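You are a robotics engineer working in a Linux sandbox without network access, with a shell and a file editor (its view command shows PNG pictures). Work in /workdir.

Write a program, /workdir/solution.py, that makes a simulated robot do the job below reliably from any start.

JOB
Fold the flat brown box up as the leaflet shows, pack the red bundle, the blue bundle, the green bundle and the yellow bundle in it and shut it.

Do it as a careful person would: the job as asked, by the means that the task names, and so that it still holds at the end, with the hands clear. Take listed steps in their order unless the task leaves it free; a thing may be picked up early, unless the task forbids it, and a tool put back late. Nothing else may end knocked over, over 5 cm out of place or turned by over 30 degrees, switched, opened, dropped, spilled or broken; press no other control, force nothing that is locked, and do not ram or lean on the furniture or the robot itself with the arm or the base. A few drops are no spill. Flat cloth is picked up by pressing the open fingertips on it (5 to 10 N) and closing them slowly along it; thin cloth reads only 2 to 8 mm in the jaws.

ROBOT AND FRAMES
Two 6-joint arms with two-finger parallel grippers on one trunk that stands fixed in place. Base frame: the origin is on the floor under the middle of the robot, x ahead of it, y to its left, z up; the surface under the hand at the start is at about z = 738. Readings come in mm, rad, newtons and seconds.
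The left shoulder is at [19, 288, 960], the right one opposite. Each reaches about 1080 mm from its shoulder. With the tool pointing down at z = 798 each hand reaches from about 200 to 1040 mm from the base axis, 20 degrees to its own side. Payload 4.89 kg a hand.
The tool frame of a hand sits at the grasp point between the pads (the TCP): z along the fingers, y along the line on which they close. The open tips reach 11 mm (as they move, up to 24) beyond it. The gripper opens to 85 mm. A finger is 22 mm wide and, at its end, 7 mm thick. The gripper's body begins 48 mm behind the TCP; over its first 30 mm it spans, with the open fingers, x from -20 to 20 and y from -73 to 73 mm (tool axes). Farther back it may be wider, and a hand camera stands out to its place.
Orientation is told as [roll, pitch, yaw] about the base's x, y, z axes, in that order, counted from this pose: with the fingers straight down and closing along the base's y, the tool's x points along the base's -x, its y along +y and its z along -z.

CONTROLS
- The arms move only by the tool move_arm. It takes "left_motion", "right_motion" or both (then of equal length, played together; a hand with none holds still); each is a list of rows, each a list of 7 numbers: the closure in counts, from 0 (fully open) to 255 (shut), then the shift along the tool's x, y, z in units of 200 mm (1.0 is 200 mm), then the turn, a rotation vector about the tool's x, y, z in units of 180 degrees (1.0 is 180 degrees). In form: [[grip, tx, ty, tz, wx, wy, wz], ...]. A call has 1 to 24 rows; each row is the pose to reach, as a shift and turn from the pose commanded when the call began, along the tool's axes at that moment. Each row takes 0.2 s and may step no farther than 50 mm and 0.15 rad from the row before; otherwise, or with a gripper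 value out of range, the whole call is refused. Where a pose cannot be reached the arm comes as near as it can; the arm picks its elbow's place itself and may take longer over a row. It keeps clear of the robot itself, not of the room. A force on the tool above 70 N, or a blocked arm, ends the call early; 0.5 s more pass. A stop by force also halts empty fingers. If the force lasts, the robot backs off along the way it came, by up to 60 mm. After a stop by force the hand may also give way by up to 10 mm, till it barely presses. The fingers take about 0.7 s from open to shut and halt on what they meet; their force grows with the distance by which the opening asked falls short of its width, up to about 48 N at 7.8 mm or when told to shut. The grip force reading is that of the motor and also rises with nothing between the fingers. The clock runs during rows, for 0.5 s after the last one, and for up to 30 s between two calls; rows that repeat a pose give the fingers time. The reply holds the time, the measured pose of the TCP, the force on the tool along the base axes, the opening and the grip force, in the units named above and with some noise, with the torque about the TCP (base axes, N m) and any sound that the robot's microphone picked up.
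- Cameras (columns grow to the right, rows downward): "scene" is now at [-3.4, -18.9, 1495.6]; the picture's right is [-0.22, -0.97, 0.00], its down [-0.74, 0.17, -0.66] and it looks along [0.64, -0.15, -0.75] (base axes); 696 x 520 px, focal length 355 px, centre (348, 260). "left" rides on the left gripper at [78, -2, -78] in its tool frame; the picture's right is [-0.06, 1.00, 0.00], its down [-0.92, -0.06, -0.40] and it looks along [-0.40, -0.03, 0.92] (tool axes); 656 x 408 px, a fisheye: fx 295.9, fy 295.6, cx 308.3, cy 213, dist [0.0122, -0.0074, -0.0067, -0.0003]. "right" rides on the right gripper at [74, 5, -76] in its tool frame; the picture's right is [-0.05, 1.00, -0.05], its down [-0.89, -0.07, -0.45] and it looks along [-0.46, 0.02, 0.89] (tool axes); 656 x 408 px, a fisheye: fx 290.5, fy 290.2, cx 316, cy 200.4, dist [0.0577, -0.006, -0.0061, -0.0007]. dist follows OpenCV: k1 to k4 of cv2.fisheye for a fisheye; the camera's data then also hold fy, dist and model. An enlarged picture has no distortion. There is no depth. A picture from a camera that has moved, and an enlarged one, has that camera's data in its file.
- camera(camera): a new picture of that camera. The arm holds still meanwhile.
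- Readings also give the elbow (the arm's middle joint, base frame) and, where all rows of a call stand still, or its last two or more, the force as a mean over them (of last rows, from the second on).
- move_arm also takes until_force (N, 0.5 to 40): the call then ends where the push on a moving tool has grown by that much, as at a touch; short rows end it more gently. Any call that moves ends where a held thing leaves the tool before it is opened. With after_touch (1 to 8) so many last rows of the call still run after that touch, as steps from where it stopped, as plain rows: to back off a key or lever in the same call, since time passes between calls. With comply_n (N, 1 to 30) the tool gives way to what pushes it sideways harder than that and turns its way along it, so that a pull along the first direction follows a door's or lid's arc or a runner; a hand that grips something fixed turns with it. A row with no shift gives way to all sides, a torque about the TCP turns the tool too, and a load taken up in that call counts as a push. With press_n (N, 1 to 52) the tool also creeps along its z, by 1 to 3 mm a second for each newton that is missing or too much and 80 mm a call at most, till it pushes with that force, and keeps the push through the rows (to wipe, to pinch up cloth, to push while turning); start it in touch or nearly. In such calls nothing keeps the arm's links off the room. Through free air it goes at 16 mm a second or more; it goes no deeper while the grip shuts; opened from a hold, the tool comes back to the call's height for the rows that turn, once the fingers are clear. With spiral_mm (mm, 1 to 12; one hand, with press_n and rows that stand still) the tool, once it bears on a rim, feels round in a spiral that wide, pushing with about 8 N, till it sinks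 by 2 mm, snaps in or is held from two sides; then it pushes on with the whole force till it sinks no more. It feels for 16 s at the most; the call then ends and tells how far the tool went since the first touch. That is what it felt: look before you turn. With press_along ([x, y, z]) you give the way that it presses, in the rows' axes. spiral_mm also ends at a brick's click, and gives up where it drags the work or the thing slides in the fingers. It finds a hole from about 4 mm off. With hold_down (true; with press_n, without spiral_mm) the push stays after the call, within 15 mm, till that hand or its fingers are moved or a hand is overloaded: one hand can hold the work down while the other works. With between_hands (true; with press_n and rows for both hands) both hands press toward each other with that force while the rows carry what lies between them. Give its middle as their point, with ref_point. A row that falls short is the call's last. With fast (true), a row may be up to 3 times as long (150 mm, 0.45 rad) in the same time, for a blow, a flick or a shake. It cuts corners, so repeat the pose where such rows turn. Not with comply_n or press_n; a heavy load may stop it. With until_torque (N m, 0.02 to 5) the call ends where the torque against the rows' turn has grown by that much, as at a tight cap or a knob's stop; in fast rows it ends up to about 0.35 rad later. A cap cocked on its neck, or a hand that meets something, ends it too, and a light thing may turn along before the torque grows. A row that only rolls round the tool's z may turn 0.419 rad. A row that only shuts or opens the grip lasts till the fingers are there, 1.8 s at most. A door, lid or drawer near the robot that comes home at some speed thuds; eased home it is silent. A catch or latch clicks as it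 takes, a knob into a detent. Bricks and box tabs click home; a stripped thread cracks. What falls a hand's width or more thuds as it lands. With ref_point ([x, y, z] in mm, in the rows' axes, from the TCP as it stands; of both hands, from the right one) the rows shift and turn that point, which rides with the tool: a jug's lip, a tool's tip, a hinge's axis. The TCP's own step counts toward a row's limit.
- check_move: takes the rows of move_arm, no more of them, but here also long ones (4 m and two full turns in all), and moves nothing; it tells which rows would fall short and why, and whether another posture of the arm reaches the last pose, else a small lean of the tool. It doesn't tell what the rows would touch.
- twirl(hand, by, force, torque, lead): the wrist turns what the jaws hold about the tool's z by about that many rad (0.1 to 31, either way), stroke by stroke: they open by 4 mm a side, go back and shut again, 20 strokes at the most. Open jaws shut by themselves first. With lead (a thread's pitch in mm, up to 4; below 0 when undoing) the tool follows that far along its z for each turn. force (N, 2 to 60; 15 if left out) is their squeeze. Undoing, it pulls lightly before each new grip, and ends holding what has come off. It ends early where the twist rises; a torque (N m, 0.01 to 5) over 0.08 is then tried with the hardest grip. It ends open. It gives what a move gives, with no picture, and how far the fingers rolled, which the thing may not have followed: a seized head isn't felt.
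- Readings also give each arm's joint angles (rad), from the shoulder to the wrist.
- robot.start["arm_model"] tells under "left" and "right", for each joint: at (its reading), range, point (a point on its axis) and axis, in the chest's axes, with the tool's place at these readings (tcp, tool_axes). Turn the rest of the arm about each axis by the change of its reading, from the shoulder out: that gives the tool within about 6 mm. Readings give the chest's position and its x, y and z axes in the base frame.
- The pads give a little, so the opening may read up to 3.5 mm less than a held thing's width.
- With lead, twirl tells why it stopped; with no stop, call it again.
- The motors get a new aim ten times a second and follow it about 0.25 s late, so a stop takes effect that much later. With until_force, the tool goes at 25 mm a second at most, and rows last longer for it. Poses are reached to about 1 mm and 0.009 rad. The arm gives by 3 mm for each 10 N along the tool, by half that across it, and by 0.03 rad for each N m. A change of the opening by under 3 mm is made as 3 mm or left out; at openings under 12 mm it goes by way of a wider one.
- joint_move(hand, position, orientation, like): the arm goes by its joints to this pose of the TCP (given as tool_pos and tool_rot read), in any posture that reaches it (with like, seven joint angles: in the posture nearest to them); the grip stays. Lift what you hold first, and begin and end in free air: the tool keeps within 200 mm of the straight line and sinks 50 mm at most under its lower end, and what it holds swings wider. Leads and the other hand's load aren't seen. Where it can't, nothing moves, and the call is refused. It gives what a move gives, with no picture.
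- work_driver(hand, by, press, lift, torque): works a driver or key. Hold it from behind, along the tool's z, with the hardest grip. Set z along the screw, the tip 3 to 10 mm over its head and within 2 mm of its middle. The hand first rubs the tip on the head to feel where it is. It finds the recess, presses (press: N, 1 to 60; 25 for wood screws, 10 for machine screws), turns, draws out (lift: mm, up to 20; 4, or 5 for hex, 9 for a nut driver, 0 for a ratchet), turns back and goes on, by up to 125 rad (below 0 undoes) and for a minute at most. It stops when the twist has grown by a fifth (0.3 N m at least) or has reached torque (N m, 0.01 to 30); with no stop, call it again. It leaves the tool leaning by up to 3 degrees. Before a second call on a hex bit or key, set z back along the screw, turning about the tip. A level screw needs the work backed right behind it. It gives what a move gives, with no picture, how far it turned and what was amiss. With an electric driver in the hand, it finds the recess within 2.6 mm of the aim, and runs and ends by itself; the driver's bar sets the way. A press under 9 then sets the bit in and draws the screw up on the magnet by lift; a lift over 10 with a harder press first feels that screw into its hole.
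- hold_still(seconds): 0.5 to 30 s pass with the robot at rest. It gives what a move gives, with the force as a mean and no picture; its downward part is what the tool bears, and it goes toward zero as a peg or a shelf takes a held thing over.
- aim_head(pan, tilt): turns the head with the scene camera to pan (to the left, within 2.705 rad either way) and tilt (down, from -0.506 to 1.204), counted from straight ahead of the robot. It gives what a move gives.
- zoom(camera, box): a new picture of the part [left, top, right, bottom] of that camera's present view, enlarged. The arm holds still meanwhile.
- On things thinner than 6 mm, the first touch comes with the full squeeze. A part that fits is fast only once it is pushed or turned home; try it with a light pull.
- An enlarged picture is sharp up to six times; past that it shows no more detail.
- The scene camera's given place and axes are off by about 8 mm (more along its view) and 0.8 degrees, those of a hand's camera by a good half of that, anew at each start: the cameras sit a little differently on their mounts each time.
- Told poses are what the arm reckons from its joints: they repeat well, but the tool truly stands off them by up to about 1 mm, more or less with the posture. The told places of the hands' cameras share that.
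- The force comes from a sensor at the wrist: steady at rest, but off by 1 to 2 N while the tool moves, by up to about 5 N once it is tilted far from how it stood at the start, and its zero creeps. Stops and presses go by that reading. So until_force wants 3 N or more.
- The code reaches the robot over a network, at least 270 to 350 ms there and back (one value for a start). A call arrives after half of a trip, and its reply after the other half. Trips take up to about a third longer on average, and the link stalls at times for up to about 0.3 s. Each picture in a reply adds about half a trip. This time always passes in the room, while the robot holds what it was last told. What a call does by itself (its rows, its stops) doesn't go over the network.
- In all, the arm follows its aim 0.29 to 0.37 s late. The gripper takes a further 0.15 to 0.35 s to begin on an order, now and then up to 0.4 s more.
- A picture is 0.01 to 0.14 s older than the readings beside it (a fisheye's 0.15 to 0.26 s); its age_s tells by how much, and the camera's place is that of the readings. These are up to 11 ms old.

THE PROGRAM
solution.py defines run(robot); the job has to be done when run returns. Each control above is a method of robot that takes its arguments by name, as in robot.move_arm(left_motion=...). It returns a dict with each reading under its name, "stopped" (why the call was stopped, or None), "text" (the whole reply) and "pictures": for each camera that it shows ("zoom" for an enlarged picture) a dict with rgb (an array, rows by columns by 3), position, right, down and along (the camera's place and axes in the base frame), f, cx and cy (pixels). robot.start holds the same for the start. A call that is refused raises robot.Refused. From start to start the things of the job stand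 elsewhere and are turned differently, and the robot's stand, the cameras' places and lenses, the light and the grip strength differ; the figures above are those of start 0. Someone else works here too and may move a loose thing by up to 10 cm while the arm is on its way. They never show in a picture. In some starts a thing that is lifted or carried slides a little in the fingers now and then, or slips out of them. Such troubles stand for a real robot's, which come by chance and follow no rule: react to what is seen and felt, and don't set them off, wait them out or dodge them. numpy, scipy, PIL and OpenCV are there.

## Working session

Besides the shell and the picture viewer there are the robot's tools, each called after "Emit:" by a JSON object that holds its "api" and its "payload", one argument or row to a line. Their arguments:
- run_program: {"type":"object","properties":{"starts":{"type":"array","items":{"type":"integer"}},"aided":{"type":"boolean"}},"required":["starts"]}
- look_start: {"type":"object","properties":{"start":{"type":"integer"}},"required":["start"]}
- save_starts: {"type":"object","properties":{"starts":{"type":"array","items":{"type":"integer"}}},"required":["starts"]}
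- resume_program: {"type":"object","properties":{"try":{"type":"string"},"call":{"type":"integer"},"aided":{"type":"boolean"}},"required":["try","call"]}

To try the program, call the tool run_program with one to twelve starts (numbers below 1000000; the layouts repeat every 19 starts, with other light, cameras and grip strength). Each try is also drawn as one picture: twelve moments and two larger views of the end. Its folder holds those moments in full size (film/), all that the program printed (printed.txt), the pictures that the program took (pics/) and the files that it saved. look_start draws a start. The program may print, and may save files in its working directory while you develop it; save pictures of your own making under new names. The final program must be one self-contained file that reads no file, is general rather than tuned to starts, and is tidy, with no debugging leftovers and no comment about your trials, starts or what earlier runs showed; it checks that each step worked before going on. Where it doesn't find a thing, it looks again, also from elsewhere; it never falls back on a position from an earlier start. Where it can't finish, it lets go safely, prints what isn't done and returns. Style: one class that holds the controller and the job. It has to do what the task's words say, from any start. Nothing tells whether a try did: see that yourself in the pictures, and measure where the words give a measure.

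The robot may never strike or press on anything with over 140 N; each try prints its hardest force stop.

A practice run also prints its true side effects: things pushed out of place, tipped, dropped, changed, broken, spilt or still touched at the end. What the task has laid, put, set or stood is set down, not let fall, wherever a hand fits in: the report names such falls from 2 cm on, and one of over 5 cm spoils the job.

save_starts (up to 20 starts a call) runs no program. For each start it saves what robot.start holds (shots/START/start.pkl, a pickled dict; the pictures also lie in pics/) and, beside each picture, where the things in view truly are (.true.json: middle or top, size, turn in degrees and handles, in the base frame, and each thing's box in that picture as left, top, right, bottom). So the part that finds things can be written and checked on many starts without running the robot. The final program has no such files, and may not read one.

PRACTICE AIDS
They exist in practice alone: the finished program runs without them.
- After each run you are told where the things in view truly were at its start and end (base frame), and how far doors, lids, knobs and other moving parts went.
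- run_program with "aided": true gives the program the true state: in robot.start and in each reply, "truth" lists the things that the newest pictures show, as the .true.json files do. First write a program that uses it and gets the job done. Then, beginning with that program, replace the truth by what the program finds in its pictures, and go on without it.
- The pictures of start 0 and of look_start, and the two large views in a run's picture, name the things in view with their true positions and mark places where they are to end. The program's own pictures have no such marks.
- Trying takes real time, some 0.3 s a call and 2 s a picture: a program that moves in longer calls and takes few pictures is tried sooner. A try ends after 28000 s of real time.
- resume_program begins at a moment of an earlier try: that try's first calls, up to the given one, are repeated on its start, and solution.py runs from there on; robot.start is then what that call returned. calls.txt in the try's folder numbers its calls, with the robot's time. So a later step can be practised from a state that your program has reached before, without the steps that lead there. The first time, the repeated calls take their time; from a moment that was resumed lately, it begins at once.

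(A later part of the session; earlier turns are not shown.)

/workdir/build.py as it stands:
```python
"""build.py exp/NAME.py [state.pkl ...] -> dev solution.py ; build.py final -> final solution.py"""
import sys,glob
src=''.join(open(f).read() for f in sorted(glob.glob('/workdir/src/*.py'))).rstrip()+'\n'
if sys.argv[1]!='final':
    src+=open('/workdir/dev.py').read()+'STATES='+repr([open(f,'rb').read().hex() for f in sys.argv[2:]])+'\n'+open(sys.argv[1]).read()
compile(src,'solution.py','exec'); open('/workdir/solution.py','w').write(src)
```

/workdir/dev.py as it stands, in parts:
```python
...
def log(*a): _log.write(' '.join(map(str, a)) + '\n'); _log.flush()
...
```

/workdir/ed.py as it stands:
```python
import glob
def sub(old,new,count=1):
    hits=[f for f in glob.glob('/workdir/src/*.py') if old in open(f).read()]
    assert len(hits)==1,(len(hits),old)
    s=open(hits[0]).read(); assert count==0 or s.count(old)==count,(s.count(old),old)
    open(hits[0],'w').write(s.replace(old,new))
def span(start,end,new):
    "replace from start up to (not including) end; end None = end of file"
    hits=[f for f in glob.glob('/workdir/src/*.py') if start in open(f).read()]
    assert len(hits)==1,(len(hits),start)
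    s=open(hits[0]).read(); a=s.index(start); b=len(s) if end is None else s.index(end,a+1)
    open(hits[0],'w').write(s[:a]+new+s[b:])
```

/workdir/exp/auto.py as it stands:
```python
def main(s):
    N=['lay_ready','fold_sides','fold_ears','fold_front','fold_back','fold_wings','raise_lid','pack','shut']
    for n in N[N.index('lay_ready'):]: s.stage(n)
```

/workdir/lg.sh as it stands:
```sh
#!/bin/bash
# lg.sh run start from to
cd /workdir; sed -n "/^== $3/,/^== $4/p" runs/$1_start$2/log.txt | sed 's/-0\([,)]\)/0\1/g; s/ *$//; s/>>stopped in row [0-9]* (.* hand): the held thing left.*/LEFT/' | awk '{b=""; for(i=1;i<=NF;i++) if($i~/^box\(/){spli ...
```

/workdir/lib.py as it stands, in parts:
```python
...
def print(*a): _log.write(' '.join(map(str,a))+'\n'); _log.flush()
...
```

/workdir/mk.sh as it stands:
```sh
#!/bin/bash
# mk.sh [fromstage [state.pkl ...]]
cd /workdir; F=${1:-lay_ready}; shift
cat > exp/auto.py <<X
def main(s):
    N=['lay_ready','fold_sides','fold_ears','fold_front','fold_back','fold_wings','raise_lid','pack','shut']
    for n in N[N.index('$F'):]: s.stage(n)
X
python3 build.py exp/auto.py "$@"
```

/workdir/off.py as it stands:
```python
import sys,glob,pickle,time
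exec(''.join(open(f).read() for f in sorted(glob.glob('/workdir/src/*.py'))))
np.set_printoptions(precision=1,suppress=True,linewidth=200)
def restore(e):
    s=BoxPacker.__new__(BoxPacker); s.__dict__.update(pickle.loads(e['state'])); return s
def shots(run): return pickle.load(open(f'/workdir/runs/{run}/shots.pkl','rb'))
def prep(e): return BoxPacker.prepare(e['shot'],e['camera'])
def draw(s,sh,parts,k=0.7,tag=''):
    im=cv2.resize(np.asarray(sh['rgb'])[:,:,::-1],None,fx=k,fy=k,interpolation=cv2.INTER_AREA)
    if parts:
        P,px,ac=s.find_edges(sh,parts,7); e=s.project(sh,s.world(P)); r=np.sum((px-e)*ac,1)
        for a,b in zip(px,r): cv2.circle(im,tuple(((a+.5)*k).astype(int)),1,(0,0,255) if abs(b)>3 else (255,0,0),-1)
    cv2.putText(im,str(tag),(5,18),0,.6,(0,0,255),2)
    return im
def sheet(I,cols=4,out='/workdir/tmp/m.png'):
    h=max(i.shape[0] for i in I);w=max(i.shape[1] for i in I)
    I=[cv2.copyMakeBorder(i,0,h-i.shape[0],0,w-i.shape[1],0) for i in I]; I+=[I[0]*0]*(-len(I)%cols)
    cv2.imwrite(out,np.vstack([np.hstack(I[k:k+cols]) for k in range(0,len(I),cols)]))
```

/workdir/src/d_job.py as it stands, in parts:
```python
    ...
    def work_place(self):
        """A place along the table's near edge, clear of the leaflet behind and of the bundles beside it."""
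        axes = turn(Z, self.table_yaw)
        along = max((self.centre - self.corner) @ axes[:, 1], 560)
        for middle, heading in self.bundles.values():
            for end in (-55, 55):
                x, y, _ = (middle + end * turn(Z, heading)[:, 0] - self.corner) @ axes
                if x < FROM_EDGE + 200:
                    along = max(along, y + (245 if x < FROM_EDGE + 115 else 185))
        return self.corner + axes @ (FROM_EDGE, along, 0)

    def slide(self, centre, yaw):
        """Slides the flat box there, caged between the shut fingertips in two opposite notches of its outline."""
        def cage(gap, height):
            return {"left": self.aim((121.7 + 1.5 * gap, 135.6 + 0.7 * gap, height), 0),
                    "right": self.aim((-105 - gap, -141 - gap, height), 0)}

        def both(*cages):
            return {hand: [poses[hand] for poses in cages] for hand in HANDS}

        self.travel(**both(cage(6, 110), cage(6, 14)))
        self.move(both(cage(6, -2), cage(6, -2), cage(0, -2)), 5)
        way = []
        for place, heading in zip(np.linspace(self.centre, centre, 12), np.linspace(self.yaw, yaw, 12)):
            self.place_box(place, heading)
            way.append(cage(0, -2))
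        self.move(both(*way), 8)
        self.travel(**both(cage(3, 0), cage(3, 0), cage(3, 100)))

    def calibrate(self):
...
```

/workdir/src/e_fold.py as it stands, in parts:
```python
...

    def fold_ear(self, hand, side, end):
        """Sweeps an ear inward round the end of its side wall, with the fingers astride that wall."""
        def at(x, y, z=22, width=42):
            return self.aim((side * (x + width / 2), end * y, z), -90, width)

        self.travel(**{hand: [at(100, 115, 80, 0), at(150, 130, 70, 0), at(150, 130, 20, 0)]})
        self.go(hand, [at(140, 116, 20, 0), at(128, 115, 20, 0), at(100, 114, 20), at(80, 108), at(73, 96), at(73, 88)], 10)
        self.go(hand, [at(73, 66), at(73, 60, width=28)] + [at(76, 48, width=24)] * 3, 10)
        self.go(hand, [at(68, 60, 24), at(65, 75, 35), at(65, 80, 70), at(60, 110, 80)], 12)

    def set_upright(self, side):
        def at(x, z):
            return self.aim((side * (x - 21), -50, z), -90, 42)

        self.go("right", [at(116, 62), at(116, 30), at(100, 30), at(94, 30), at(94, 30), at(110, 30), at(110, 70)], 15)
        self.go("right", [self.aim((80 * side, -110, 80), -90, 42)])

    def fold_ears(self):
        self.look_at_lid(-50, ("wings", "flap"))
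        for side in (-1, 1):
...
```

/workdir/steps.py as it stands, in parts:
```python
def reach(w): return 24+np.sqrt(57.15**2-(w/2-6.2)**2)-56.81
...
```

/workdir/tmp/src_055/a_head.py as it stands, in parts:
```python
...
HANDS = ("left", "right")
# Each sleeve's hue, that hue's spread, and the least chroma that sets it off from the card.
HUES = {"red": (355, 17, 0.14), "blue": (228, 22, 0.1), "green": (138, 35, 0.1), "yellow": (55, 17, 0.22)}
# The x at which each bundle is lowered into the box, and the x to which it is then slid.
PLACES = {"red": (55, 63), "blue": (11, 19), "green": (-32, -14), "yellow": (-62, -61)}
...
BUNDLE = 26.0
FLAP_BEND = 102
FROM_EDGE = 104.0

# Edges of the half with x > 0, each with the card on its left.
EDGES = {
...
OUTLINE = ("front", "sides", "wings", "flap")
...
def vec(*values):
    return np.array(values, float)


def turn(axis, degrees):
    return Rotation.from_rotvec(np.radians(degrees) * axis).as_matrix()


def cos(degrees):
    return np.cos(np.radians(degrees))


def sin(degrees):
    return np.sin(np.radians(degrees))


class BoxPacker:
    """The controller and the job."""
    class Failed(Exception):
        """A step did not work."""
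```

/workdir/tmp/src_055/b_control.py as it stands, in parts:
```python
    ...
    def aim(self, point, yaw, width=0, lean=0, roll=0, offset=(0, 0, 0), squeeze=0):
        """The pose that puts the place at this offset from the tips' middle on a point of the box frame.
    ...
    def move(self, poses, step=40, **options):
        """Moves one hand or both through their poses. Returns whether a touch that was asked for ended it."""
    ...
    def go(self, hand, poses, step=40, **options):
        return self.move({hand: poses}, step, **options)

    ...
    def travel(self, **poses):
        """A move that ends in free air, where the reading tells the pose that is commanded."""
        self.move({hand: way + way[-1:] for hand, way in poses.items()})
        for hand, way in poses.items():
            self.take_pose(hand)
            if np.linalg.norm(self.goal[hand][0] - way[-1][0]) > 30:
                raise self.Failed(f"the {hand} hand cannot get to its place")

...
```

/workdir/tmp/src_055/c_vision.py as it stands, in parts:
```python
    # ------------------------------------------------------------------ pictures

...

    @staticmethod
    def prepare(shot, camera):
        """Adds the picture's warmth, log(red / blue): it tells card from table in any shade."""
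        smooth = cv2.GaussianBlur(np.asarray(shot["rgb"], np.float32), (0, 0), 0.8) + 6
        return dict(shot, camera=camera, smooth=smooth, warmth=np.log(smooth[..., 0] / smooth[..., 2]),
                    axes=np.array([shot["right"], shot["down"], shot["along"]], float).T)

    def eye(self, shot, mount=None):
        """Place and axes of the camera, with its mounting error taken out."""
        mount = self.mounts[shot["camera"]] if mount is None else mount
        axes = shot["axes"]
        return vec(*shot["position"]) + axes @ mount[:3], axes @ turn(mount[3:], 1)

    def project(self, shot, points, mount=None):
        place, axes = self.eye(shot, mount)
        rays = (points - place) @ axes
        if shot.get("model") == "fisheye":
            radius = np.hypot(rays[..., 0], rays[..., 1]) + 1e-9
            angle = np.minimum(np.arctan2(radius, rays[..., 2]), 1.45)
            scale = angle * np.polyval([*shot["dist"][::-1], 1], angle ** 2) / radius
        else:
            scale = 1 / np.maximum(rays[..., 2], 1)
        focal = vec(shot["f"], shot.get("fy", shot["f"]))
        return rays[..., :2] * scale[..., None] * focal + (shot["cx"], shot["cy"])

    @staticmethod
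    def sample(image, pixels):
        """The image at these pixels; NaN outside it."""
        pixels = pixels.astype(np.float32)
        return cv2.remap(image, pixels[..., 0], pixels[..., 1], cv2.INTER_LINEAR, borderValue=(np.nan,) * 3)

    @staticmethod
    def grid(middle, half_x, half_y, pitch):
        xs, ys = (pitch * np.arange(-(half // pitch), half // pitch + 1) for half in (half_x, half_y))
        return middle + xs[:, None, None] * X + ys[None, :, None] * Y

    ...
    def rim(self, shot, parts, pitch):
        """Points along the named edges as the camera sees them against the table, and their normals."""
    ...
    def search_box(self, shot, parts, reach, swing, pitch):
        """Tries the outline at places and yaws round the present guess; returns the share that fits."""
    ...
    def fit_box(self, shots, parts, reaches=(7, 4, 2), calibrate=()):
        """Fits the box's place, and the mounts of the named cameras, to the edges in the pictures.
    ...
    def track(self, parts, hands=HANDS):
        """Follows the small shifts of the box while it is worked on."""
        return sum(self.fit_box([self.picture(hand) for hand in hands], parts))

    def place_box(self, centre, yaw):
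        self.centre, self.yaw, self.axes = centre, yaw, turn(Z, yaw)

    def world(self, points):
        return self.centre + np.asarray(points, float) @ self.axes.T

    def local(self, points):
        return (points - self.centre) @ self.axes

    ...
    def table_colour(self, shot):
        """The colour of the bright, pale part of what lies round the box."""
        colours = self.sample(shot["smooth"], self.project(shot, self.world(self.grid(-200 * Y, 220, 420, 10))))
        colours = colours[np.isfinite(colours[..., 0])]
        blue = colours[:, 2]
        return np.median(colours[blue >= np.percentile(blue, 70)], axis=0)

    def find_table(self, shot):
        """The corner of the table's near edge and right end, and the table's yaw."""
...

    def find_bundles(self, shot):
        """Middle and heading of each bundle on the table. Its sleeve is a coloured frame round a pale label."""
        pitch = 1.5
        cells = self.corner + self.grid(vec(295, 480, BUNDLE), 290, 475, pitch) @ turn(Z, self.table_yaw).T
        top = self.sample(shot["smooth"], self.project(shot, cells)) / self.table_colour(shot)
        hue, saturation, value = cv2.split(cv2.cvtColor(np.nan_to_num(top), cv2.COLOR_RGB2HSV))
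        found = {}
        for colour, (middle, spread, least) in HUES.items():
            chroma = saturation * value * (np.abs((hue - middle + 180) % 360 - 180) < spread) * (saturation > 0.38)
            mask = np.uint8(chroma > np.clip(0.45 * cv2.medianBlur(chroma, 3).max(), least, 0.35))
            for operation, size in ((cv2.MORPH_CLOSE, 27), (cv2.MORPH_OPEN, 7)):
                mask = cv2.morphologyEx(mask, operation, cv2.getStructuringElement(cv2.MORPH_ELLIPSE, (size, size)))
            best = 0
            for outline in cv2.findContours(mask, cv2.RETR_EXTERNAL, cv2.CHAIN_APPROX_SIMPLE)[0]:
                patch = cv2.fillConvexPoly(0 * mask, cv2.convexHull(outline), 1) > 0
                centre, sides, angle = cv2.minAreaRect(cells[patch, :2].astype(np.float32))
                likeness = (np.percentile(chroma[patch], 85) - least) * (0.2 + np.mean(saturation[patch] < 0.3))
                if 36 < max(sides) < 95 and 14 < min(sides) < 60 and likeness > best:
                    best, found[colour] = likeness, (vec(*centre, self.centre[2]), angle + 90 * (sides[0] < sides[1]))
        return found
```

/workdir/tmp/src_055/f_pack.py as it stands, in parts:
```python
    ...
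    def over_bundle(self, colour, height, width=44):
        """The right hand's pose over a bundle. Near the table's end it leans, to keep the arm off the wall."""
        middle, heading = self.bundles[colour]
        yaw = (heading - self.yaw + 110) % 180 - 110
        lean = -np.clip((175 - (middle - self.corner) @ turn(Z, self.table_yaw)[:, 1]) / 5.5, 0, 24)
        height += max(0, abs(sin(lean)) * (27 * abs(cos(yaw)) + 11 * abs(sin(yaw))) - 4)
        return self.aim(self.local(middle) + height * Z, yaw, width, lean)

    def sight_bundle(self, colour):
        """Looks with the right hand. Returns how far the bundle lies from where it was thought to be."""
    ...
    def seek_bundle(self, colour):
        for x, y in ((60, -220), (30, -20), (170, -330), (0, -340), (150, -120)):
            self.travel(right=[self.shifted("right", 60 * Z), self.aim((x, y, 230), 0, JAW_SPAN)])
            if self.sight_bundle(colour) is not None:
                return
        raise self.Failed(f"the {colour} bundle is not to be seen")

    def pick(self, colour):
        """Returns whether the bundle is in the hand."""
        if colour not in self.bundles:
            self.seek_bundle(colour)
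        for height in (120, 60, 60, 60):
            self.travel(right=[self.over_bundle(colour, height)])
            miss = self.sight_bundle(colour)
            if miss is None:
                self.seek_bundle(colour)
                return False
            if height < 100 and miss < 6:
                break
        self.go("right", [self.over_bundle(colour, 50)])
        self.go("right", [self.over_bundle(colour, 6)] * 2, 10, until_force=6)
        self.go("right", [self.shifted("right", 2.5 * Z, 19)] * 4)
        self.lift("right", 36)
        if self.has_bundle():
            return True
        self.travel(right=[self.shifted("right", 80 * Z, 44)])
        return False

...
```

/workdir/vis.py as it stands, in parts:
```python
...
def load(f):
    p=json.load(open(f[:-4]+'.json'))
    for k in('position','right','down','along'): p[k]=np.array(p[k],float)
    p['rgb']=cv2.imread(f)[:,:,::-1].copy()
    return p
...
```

View /workdir/runs/059_start49/film.png

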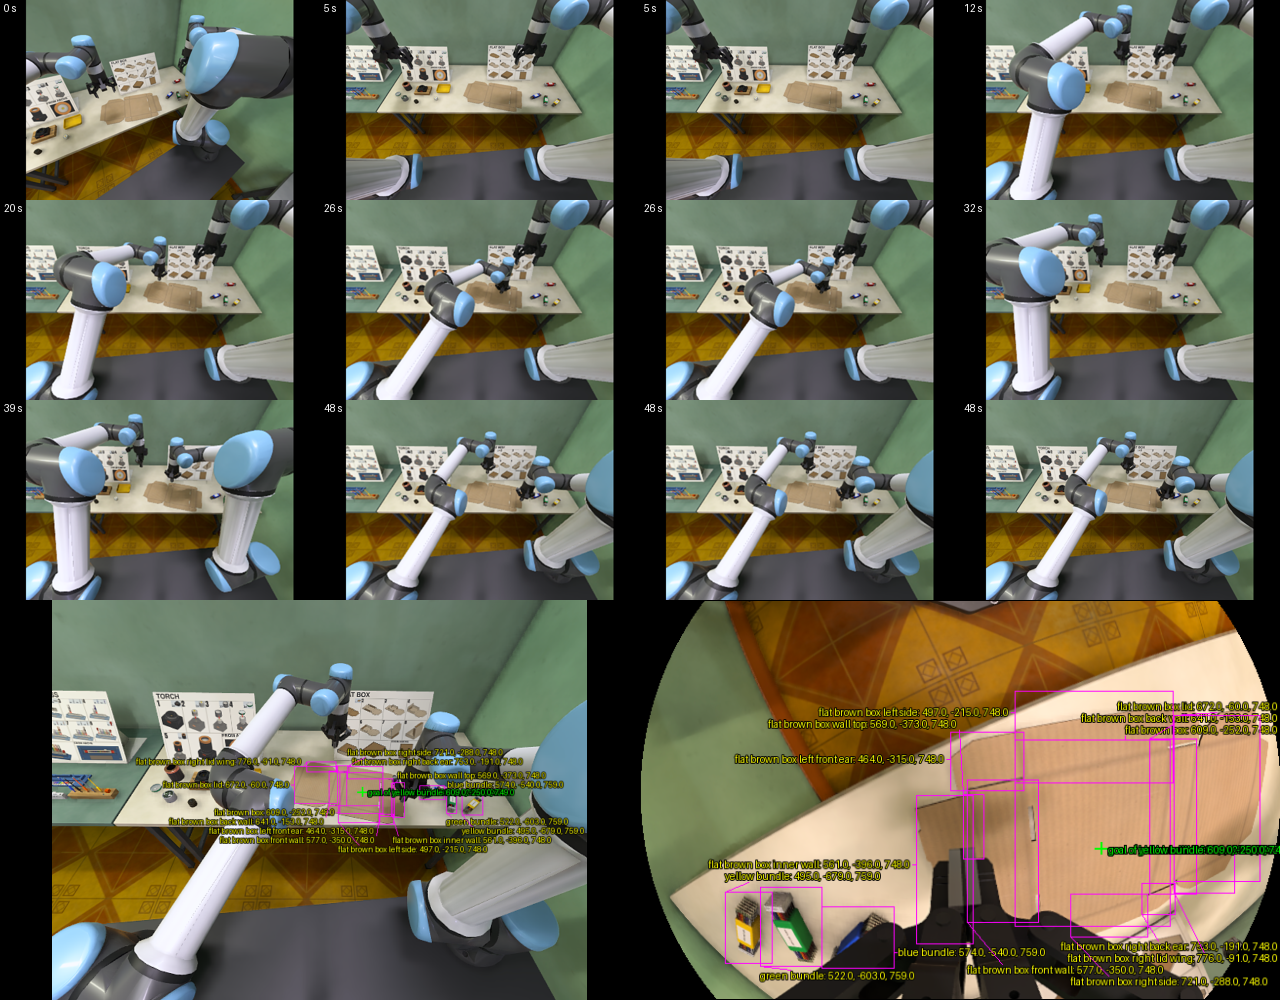

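```bash
cd /workdir && cat > tmp/x.py <<'X'
from off import *
import re
R={}
for d in sorted(glob.glob('runs/05[459]_start*')):
    R[int(d.split('start')[1])%19]=d[5:]
I=[]
for lay in range(19):
    if lay in R:
        S=shots(R[lay]); s=restore(S[2]); w=prep(S[0])
    else:
        st=pickle.load(open(f'shots/{lay}/start.pkl','rb'))
        class Rb: start=st
        s=BoxPacker(Rb); w=s.prepare(st['pictures']['scene'],'scene')
        s.place_box(vec(580,0,738),0.); s.search_box(w,OUTLINE,(260,450),90,8); s.fit_box([w],OUTLINE,(12,6,3)); s.corner,s.table_yaw=s.find_table(w); s.bundles=s.find_bundles(w)
    A=turn(Z,s.table_yaw); c=s.work_place()
    d=lambda p:np.linalg.norm((p-vec(60,420,0))[:2]); dr=lambda p:np.linalg.norm((p-vec(60,-420,0))[:2])
    print(lay,'start',((s.centre-s.corner)@A)[:2].round(),round(s.yaw-s.table_yaw),'work',round(((c-s.corner)@A)[1]),c[:2].round(),s.table_yaw,'L notch %.0f pry %.0f'%(d(s.world(vec(131,140,0))),d(c+A@vec(150,-2,0))),'R %.0f'%dr(c+A@vec(150,-130,0)))
    cells=s.corner+s.grid(vec(250,750,0),270,620,3)@A.T
    im=np.nan_to_num(s.sample(w['smooth'],s.project(w,cells))).clip(0,255).astype(np.uint8)[::-1,::-1,::-1].copy()
    P,_=s.rim(w,OUTLINE,10)
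    for p in P+(c-s.corner)@A: cv2.circle(im,(int((1370-p[1])/3),int((520-p[0])/3)),1,(255,0,0),-1)
    for y in (900,1000): cv2.line(im,(int((1370-y)/3),0),(int((1370-y)/3),180),(0,0,255),1)
    cv2.putText(im,str(lay),(385,18),0,.6,(0,0,255),2); I.append(im)
sheet(I,4)
X
./py tmp/x.py
```

```text
0 start [112. 712.] 0 work 712 [452. 111.] 3.5 L notch 546 pry 620 R 686
1 start [200. 584.] -8 work 584 [531.  74.] 9.5 L notch 718 pry 698 R 750
2 start [252. 640.] 1 work 660 [393. -12.] -8.0 L notch 716 pry 662 R 530
3 start [180. 692.] -13 work 737 [561. -96.] -13.0 L notch 901 pry 850 R 639
4 start [112. 664.] 0 work 664 [ 573. -105.] -8.0 L notch 784 pry 859 R 665
5 start [160. 604.] 7 work 604 [567.  11.] 0.5 L notch 721 pry 774 R 724
6 start [112. 678.] 0 work 698 [553.  31.] -0.5 L notch 688 pry 753 R 717
7 start [112. 631.] 0 work 651 [429. 107.] 3.5 L notch 533 pry 602 R 665
8 start [112. 614.] 0 work 634 [438.  31.] 0.5 L notch 581 pry 656 R 619
9 start [188. 688.] -1 work 688 [510. 180.] 11.0 L notch 639 pry 634 R 798
10 start [216. 576.] 17 work 671 [513.  33.] -8.5 L notch 742 pry 728 R 656
11 start [172. 604.] -13 work 606 [ 553. -242.] -6.0 L notch 934 pry 935 R 629
12 start [192. 596.] 29 work 650 [593. -47.] -5.5 L notch 765 pry 836 R 708
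13 start [184. 604.] -14 work 604 [536.  14.] 0.0 L notch 776 pry 747 R 696
14 start [168. 640.] 20 work 646 [487.  99.] -1.0 L notch 589 pry 662 R 693
15 start [180. 576.] 44 work 583 [554. -30.] 0.0 L notch 626 pry 787 R 695
16 start [212. 580.] 7 work 680 [474.  91.] 3.5 L notch 682 pry 649 R 692
17 start [212. 648.] 7 work 708 [569. 178.] 8.5 L notch 723 pry 694 R 836
18 start [140. 600.] -12 work 610 [516.  79.] 5.0 L notch 679 pry 690 R 725
```

View /workdir/tmp/m.png

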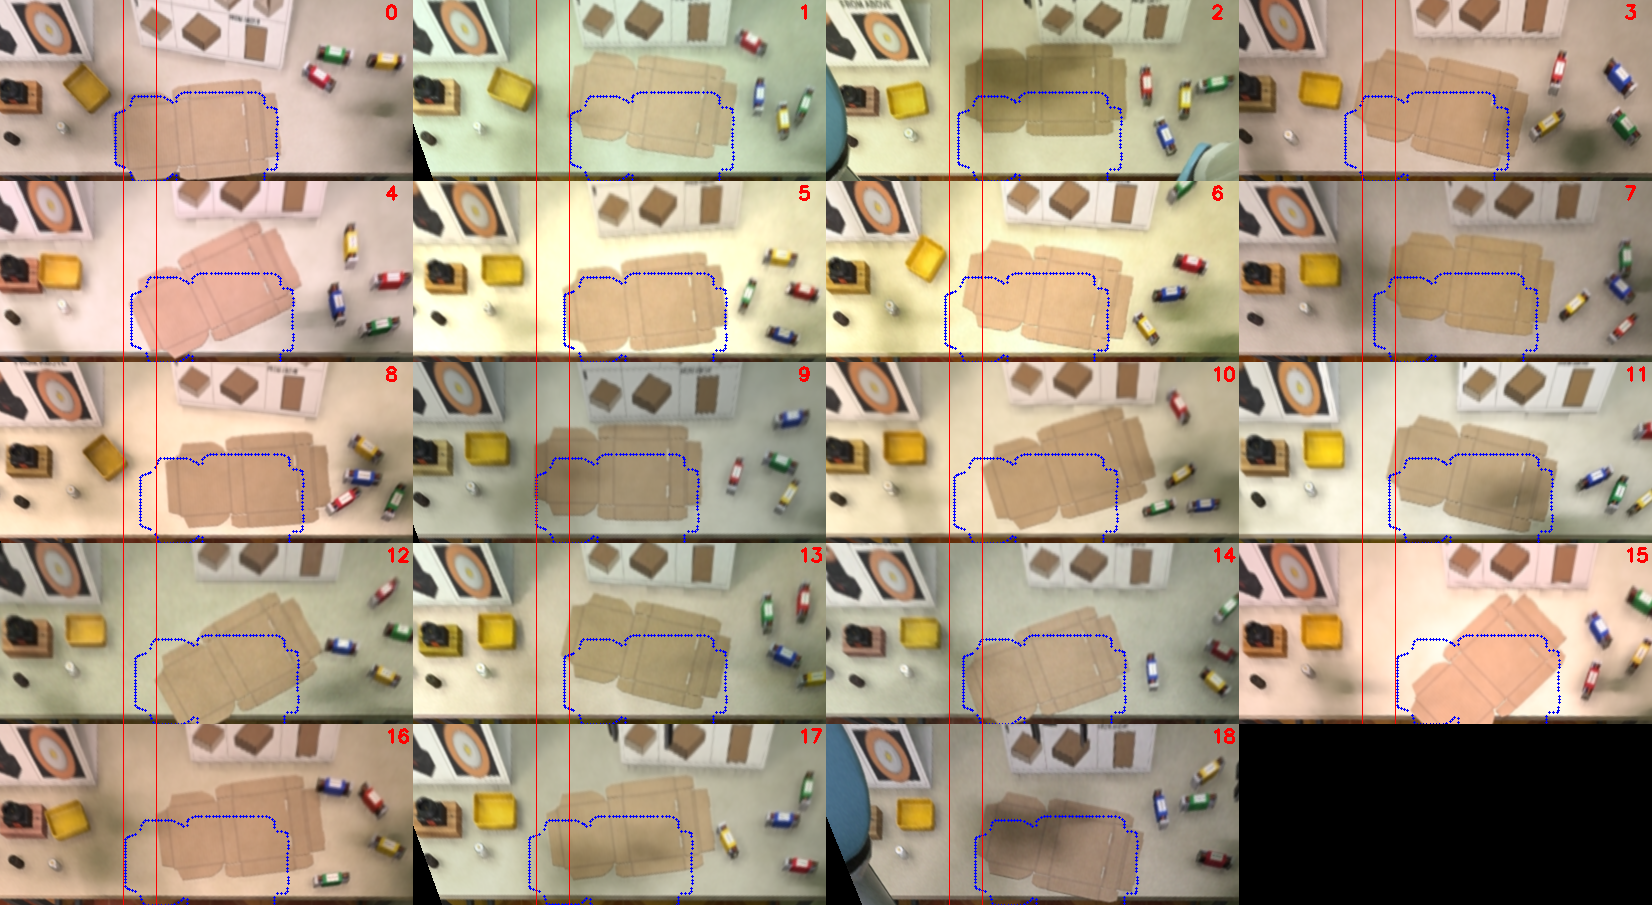

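```bash
cd /workdir && ls runs/059_start51/film | tail -4; cat > tmp/x.py <<'X'
from off import *
S=shots('059_start54'); I=[]
for e in S:
    if e['n'] in (216,218):
        I.append(np.asarray(e['shot']['rgb'])[:,:,::-1].copy())
sheet(I,2)
X
./py tmp/x.py; for s in 47 48 50 52 53 54; do ./lg.sh 059 $s fold_ears fold_front | grep -E '\(-?9[2-6],-?8[6-9]' | cut -d' ' -f2-4 | tr '\n' ';'; echo; done
```

```text
08_146s.png
09_177s.png
10_201s.png
11_231s.png
l(-94,88,22)F(-1,2,1)w42 nbe=97 ns=92;l(94,88,22)F(0,1,0)w42 fbe=98 fs=91;r(-95,-88,22)F(0,-1,1)w42 nfe=94 ns=91;r(93,-87,22)F(0,-1,0)w42 ffe=96 fs=92;
l(-94,88,23)F(-1,2,0)w42 nbe=96 ;l(93,88,22)F(0,2,1)w42 fbe=97 fs=92;r(-93,-88,22)F(-2,-2,1)w42 nfe=96 ns=92;r(94,-88,22)F(1,-1,0)w42 ffe=96 fs=91;
l(-94,88,22)F(-1,1,0)w42 nbe=96 ns=92;l(94,89,22)F(0,2,0)w42 fbe=95 fs=92;r(-94,-88,21)F(0,-2,0)w42 nfe=95 ns=92;r(94,-88,22)F(0,-1,0)w42 ffe=97 fs=92;
l(-95,88,22)F(-1,1,-1)w42 nbe=96 ns=91;l(94,89,22)F(0,1,0)w42 fbe=96 fs=91;r(-94,-88,22)F(0,0,0)w42 nfe=97 ns=91;r(94,-88,22)F(0,0,1)w42 ffe=95 fs=91;
l(-93,88,24)F(0,2,4)w44 nbe=16 ;l(93,88,23)F(0,2,3)w42 fbe=92 fs=92;r(-93,-88,23)F(0,-1,1)w42 nfe=96 ns=92;r(94,-88,21)F(0,-1,0)w42 ffe=96 fs=92;
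l(-94,88,23)F(0,2,1)w42 nbe=95 ns=91;l(94,88,22)F(0,2,0)w41 fbe=95 fs=91;r(-94,-89,22)F(1,-2,1)w43 nfe=94 ns=91;r(94,-88,22)F(0,-2,0)w42 ffe=95 fs=91;
```

View /workdir/tmp/m.png

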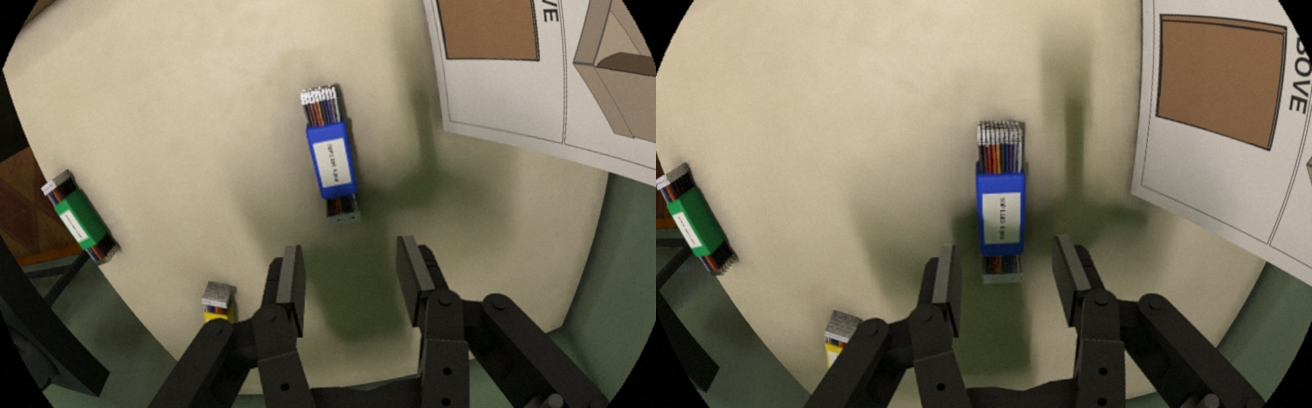

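```bash
cd /workdir && cat > tmp/x.py <<'X'
from off import *
S=shots('059_start54'); I=[]
for e in S:
    if e['n'] in (216,218):
        s=restore(e); shot=prep(e); pitch=1.5
        cells = vec(*e['T']['blue bundle']['centre'][:2],s.centre[2]) + s.grid(vec(0, 0, BUNDLE), 80, 80, pitch) @ turn(Z, s.table_yaw).T
        print(s.table_colour(shot))
        top = s.sample(shot["smooth"], s.project(shot, cells)) / s.table_colour(shot)
        hue, saturation, value = cv2.split(cv2.cvtColor(np.nan_to_num(top), cv2.COLOR_RGB2HSV))
        middle,spread,least=HUES['blue']
        chroma = saturation * value * (np.abs((hue - middle + 180) % 360 - 180) < spread) * (saturation > 0.38)
        print(cv2.medianBlur(chroma, 3).max())
        mask = np.uint8(chroma > np.clip(0.45 * cv2.medianBlur(chroma, 3).max(), least, 0.35))
        for im in (top[...,::-1]*200,np.dstack([chroma*400]*3),np.dstack([mask*255]*3)): I.append(cv2.resize(np.nan_to_num(im).clip(0,255).astype(np.uint8),None,fx=2,fy=2,interpolation=0))
sheet(I,6)
X
./py tmp/x.py
```

```text
[199.9 186.1 158.5]
0.86454916
[199.3 185.3 157.7]
0.842591
```

View /workdir/tmp/m.png

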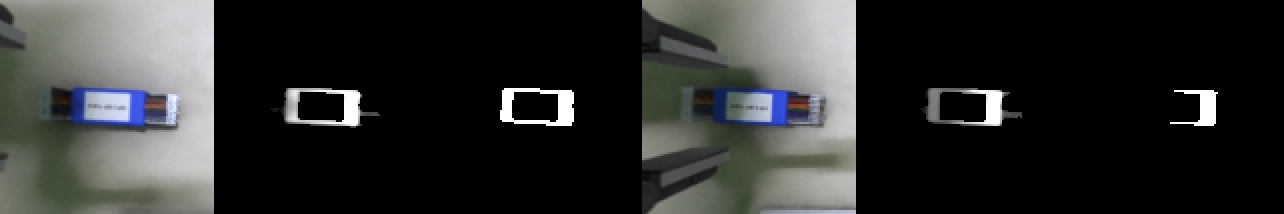

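```bash
cd /workdir && cat > tmp/bt.py <<'X'
from off import *
from multiprocessing import Pool
def one(d):
    out=[]
    S=shots(d[5:]); L=open(d+'/log.txt').read(); m=re.search(r'== pack call (\d+)',L); n0=int(m[1]) if m else 1e9
    for i,e in enumerate(S):
        if not ((e['camera']=='scene' and i==1) or (e['camera']=='right' and e['n']>n0)): continue
        s=restore(e); sh=prep(e)
        if s.corner is None: continue
        f=s.find_bundles(sh); eye=s.eye(sh)[0]
        for c in HUES:
            t=e['T'].get(c+' bundle')
            if not t: continue
            p=vec(*t['centre']); tip=s.goal['right'][0]
            kind='scene' if e['camera']=='scene' else 'held' if p[2]-s.centre[2]>30 else ('box' if np.linalg.norm(s.local(tip)[:2])<20 else 'far') if np.linalg.norm(s.local(p)[:2])<90 else 'over' if np.linalg.norm((p-tip)[:2])<45 else 'far'
            if c in f:
                m,h=f[c]; out.append((kind,d[5:],e['n'],c,*np.round((m-p)[:2]@turn(Z,h)[:2,:2],1),round((h-t['yaw'])%180-90)))
            else: out.append((kind,d[5:],e['n'],c,None,None,None))
    return out
R=sum(Pool(8).map(one,[d for d in glob.glob('runs/0[5-9]*_start*') if int(d[5:8])>=54 and d[5:8] not in('056','057','058') and glob.glob(d+'/shots.pkl')]),[])
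for kind,lim in (('scene',30),('over',5),('box',5),('far',25)):
    r=[x for x in R if x[0]==kind]; ok=np.array([x[4:] for x in r if x[4] is not None],float)
    print(kind,len(r),'missed',len(r)-len(ok),'p90',np.percentile(abs(ok),90,axis=0),[x[1:4] for x in r if x[4] is None and kind!='far'][:8],'BAD',[(x[1][-2:],x[2],x[3][0],*map(int,x[4:])) for x in r if x[4] is not None and (np.hypot(x[4],x[5])>lim or abs(x[6])>lim*1.6)][:14])
X
./py tmp/bt.py; cat > tmp/e.py <<'X'
from ed import *
sub('''        found = {}
        for colour, (middle, spread, least) in HUES.items():
''','''        value /= np.clip(cv2.blur(cv2.dilate(value, np.ones((15, 15))), (9, 9)), 0.4, 1)
        found = {}
        for colour, (middle, spread, least) in HUES.items():
''')
X
./py tmp/e.py; ./py tmp/bt.py
```

```text
scene 76 missed 2 p90 [16.9 20.2  4. ] [('055_start43', 4, 'green'), ('054_start43', 4, 'green')] BAD []
over 71 missed 6 p90 [3.8 1.3 2. ] [('059_start54', 218, 'blue'), ('059_start54', 224, 'blue'), ('059_start54', 230, 'blue'), ('059_start54', 236, 'blue'), ('059_start54', 242, 'blue'), ('059_start54', 248, 'blue')] BAD [('47', 198, 'r', 5, 0, -1), ('44', 198, 'r', 5, 0, 1)]
box 71 missed 0 p90 [3.6 1.2 4. ] [] BAD [('39', 307, 'r', 4, 2, 1), ('39', 339, 'r', 4, 2, 1), ('39', 357, 'r', 5, 3, 1), ('52', 245, 'r', 1, 0, 12)]
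far 409 missed 250 p90 [13.7 19.  30.4] [] BAD [('47', 204, 'y', 13, -35, 0), ('47', 223, 'y', 13, -14, 77), ('47', 229, 'y', 41, 6, -67), ('39', 291, 'r', 28, -14, 83), ('39', 301, 'g', -2, 42, 19), ('52', 207, 'b', 2, 21, 66), ('44', 194, 'r', 37, -15, 55), ('44', 214, 'r', -261, 149, 4), ('44', 214, 'g', 31, -4, 51), ('46', 185, 'y', 24, 28, 3), ('46', 195, 'g', 10, -47, -1), ('46', 201, 'y', 30, 22, 36), ('46', 205, 'g', 7, -22, -79), ('46', 211, 'g', 7, -49, 14)]
scene 76 missed 2 p90 [16.8 22.   4. ] [('055_start43', 4, 'green'), ('054_start43', 4, 'green')] BAD [('46', 4, 'y', -3, 29, 0)]
over 71 missed 0 p90 [3.2 1.  2. ] [] BAD [('39', 293, 'r', -5, 0, 1)]
box 71 missed 0 p90 [4.1 2.1 6. ] [] BAD [('48', 246, 'r', 0, 0, -11), ('48', 262, 'y', 14, -1, -87), ('47', 251, 'r', -1, 0, -13), ('47', 267, 'r', -2, 0, -13), ('39', 339, 'r', 4, 2, 1), ('39', 357, 'r', 5, 3, 1), ('52', 245, 'r', 0, 5, 2), ('46', 233, 'r', -4, 0, -13), ('46', 249, 'y', -1, 7, 5)]
far 409 missed 239 p90 [23.5 21.8 52. ] [] BAD [('48', 208, 'y', 37, 7, -32), ('47', 204, 'y', 14, -35, -2), ('47', 223, 'y', 13, -14, 77), ('47', 229, 'g', 34, -5, 47), ('47', 229, 'y', 42, 4, -65), ('39', 291, 'r', 28, -14, 82), ('39', 301, 'g', 3, 37, 27), ('39', 307, 'y', 1, 53, 3), ('52', 197, 'b', 19, 0, 84), ('52', 207, 'b', 4, 21, 66), ('52', 213, 'b', 17, 0, 84), ('44', 194, 'r', 39, -13, 52), ('44', 214, 'r', -261, 150, 4), ('44', 214, 'g', 33, -4, 52)]
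```

```bash
cd /workdir && cp src/c_vision.py tmp/c_blob.py && cat > tmp/e.py <<'X'
from ed import *
span('    def find_bundles(self, shot):',None,'''    @staticmethod
    def match_sleeve(chroma, pitch):
        """The best fit of a coloured frame round a pale label: its strength, its cell and its heading."""
        def inside(half_length, half_width):
            return np.clip(np.minimum(half_length - abs(along), half_width - abs(across)) / pitch + 0.5, 0, 1)

        best = (0, (0, 0), 0)
        rows, columns = np.mgrid[-26:27, -26:27] * pitch
        for heading in range(0, 180, 3):
            along, across = rows * cos(heading) + columns * sin(heading), columns * cos(heading) - rows * sin(heading)
            areas = ((1, inside(27, 13.5) - inside(18, 10.5)), (-0.7, inside(16, 8)), (-0.5, inside(33, 19) - inside(28, 14.5)))
            pattern = sum(weight * area / area.sum() for weight, area in areas)
            fit = np.minimum(*(cv2.filter2D(chroma, -1, pattern * np.clip(1 + end * along, 0, 2)) for end in (-1, 1)))
            best = max(best, (fit.max(), np.unravel_index(fit.argmax(), fit.shape), heading))
        return best

    def find_bundles(self, shot):
        """Middle and heading of each bundle that the picture shows on the table or in the box."""
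        pitch = 1.5
        cells = self.corner + self.grid(vec(295, 480, BUNDLE), 290, 475, pitch) @ turn(Z, self.table_yaw).T
        top = self.sample(shot["smooth"], self.project(shot, cells)) / self.table_colour(shot)
        hue, saturation, value = cv2.split(cv2.cvtColor(np.nan_to_num(top), cv2.COLOR_RGB2HSV))
        value /= np.clip(cv2.blur(cv2.dilate(value, np.ones((15, 15))), (9, 9)), 0.4, 1)
        found = {}
        for colour, (middle, spread, least) in HUES.items():
            chroma = saturation * value * (np.abs((hue - middle + 180) % 360 - 180) < spread) * (saturation > 0.3)
            strength, cell, heading = self.match_sleeve(np.minimum(chroma, 0.5), pitch)
            self.Q[colour] = strength
            if strength > 0.0:
                found[colour] = vec(*cells[cell][:2], self.centre[2]), heading + self.table_yaw
        return found

''')
X
./py tmp/e.py; sed -i 's/        f=s.find_bundles(sh)/        s.Q={}; f=s.find_bundles(sh)/; s/round((h-t\[.yaw.\])%180-90)))/round((h-t["yaw"])%180-90),round(100*s.Q[c])))/' tmp/bt.py; cat >> tmp/bt.py <<'X'
    good=[x[7] for x in r if x[4] is not None and np.hypot(x[4],x[5])<=lim*1.3 and abs(x[6])<25]; bad=[x[7] for x in r if x[4] is not None and not(np.hypot(x[4],x[5])<=lim*1.3 and abs(x[6])<25)]
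    print('   good',sorted(good)[:12],'bad',sorted(bad)[::-1][:25])
X
sed -i "s/if x\[4\] is not None and (np.hypot/if x[4] is not None and (kind!='far' or x[7]>7) and (np.hypot/" tmp/bt.py; time ./py tmp/bt.py
```

```text
scene 76 missed 0 p90 [14.9 19.4  3.5 34. ] [] BAD []
   good [20, 20, 20, 21, 22, 22, 23, 23, 23, 24, 26, 27] bad []
over 71 missed 0 p90 [ 2.   1.3  4.  41. ] [] BAD []
   good [21, 21, 23, 23, 24, 25, 25, 25, 25, 27, 29, 29] bad []
box 71 missed 0 p90 [ 2.  1.  3. 39.] [] BAD []
   good [23, 24, 25, 26, 26, 27, 28, 28, 29, 29, 29, 29] bad []
far 409 missed 35 p90 [275.9 291.2  67.   33. ] [] BAD [('48', 208, 'y', 34, 27, -50, 11), ('47', 237, 'r', -170, -195, -86, 11), ('47', 239, 'y', -103, 53, 32, 11), ('46', 203, 'g', -1, -6, -52, 10), ('46', 221, 'y', 3, 10, -50, 11), ('46', 227, 'r', 20, 39, -88, 8), ('46', 227, 'y', 15, -34, 82, 9), ('54', 208, 'b', 30, -27, 53, 9)]
   good [2, 2, 2, 3, 3, 3, 3, 3, 3, 3, 3, 4] bad [14, 11, 11, 11, 11, 10, 10, 9, 9, 8, 7, 7, 7, 7, 7, 7, 7, 7, 7, 6, 6, 6, 6, 5, 5]
real	6m32.679s
user	12m27.593s
sys	0m1.590s
```

```bash
cd /workdir
cat > tmp/e.py <<'X'
from ed import *
sub('''            self.Q[colour] = strength
            if strength > 0.0:
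                found[colour] = vec(*cells[cell][:2], self.centre[2]), heading + self.table_yaw
''','''            if strength > 0.15:
                found[colour] = vec(*cells[area][cell][:2], self.centre[2]), heading + self.table_yaw
''')
sub('''            strength, cell, heading = self.match_sleeve(np.minimum(chroma, 0.5), pitch)
''','''            column, row, columns, rows = cv2.boundingRect(np.uint8(chroma > 0.2))
            area = np.s_[row:row + rows + 1, column:column + columns + 1]
            strength, cell, heading = self.match_sleeve(np.minimum(chroma[area], 0.5), pitch)
''')
sub('''            fit = np.minimum(*(cv2.filter2D(chroma, -1, pattern * np.clip(1 + end * along, 0, 2)) for end in (-1, 1)))
''','''            halves = (pattern * np.clip(1 + end * along, 0, 2) for end in (-1, 1))
            fit = np.minimum(*(cv2.filter2D(chroma, -1, half, borderType=cv2.BORDER_CONSTANT) for half in halves))
''')
sub('(middle, spread, least) in HUES','(middle, spread) in HUES')
span("# Each sleeve's hue","# The x at which",'''# Each sleeve's hue and that hue's spread.
HUES = {"red": (355, 17), "blue": (228, 22), "green": (138, 35), "yellow": (55, 17)}
''')
sub('FROM_EDGE = 104.0\n','FROM_EDGE = 104.0\nEASY_REACH = 865.0\n')
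sub('''        return self.corner + axes @ (FROM_EDGE, along, 0)
''','''        shoulder = self.robot.start["arm_model"]["left"]["point"][0]
        while along < 725 and np.linalg.norm((self.corner + axes @ (FROM_EDGE + 150, along, 0) - shoulder)[:2]) > EASY_REACH:
            along += 5
        return self.corner + axes @ (FROM_EDGE, along, 0)
''')
sub('''"""A place along the table's near edge, clear of the leaflet behind and of the bundles beside it."""''','''"""A place along the table's near edge, clear of the leaflet and the bundles and in the left arm's reach."""''')
sub('''            return {"left": self.aim((121.7 + 1.5 * gap, 135.6 + 0.7 * gap, height), 0),
                    "right": self.aim((-105 - gap, -141 - gap, height), 0)}
''','''            return {"left": self.aim((-121.7 - 1.5 * gap, 135.6 + 0.7 * gap, height), 0),
                    "right": self.aim((105 + gap, -141 - gap, height), 0)}
''')
span('''        way = []
        for place, heading in zip(np.linspace''','''        self.travel(**both(cage(3, 0)''','''        way = []
        count = 2 + int((np.linalg.norm(centre - self.centre) + 3 * abs(yaw - self.yaw)) / 7)
        for place, heading in zip(np.linspace(self.centre, centre, count), np.linspace(self.yaw, yaw, count)):
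            self.place_box(place, heading)
            way.append(cage(0.5, -2))
        self.move(both(*way))
''')
sub('cage(6, -2), cage(0, -2))','cage(6, -2), cage(0.5, -2))')
span('    def fold_ear(self','    def set_upright','''    def fold_ear(self, hand, side, end):
        """Sweeps an ear inward with shut fingers, then bends it on with the fingers astride its side wall."""
        def at(x, y, z=22, width=42):
            return self.aim((side * (x + width / 2), end * y, z), -90, width)

        sweep = [at(x, y, 20, 0) for x, y in ((140, 116), (128, 115), (100, 116), (80, 110), (68, 98), (66, 88), (70, 97))]
        straddle = [at(73, 88), at(73, 66), at(73, 60, width=28), at(76, 48, width=24), at(76, 48, width=24)]
        for _ in range(3):
            self.travel(**{hand: [at(100, 115, 80, 0), at(150, 130, 70, 0), at(150, 130, 20, 0)]})
            self.go(hand, sweep + [at(73, 97)] * 3, 10)
            jammed = self.go(hand, straddle, 5, until_force=10)
            way_out = [at(73, 110), at(73, 110, 70)] if jammed else [at(68, 60, 24), at(65, 75, 35), at(65, 80, 70)]
            self.go(hand, way_out + [at(60, 110, 80)], 12)
            if not jammed:
                return
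            self.track(("wings", "flap") if end > 0 else ("front", "slots"), [hand])
        raise self.Failed("an ear does not fold in")

''')
span('''        for height in (120, 60, 60, 60):''','''        self.go("right", [self.over_bundle(colour, 50)])''','''        for height in (120, 60, 60, 60):
            self.travel(right=[self.over_bundle(colour, height)])
            miss = self.sight_bundle(colour)
            if miss is None:
                self.seek_bundle(colour)
                return False
            if height < 100 and miss < 6:
                break
''')
X
./py tmp/e.py && ./mk.sh
```

```text
(no output)
```

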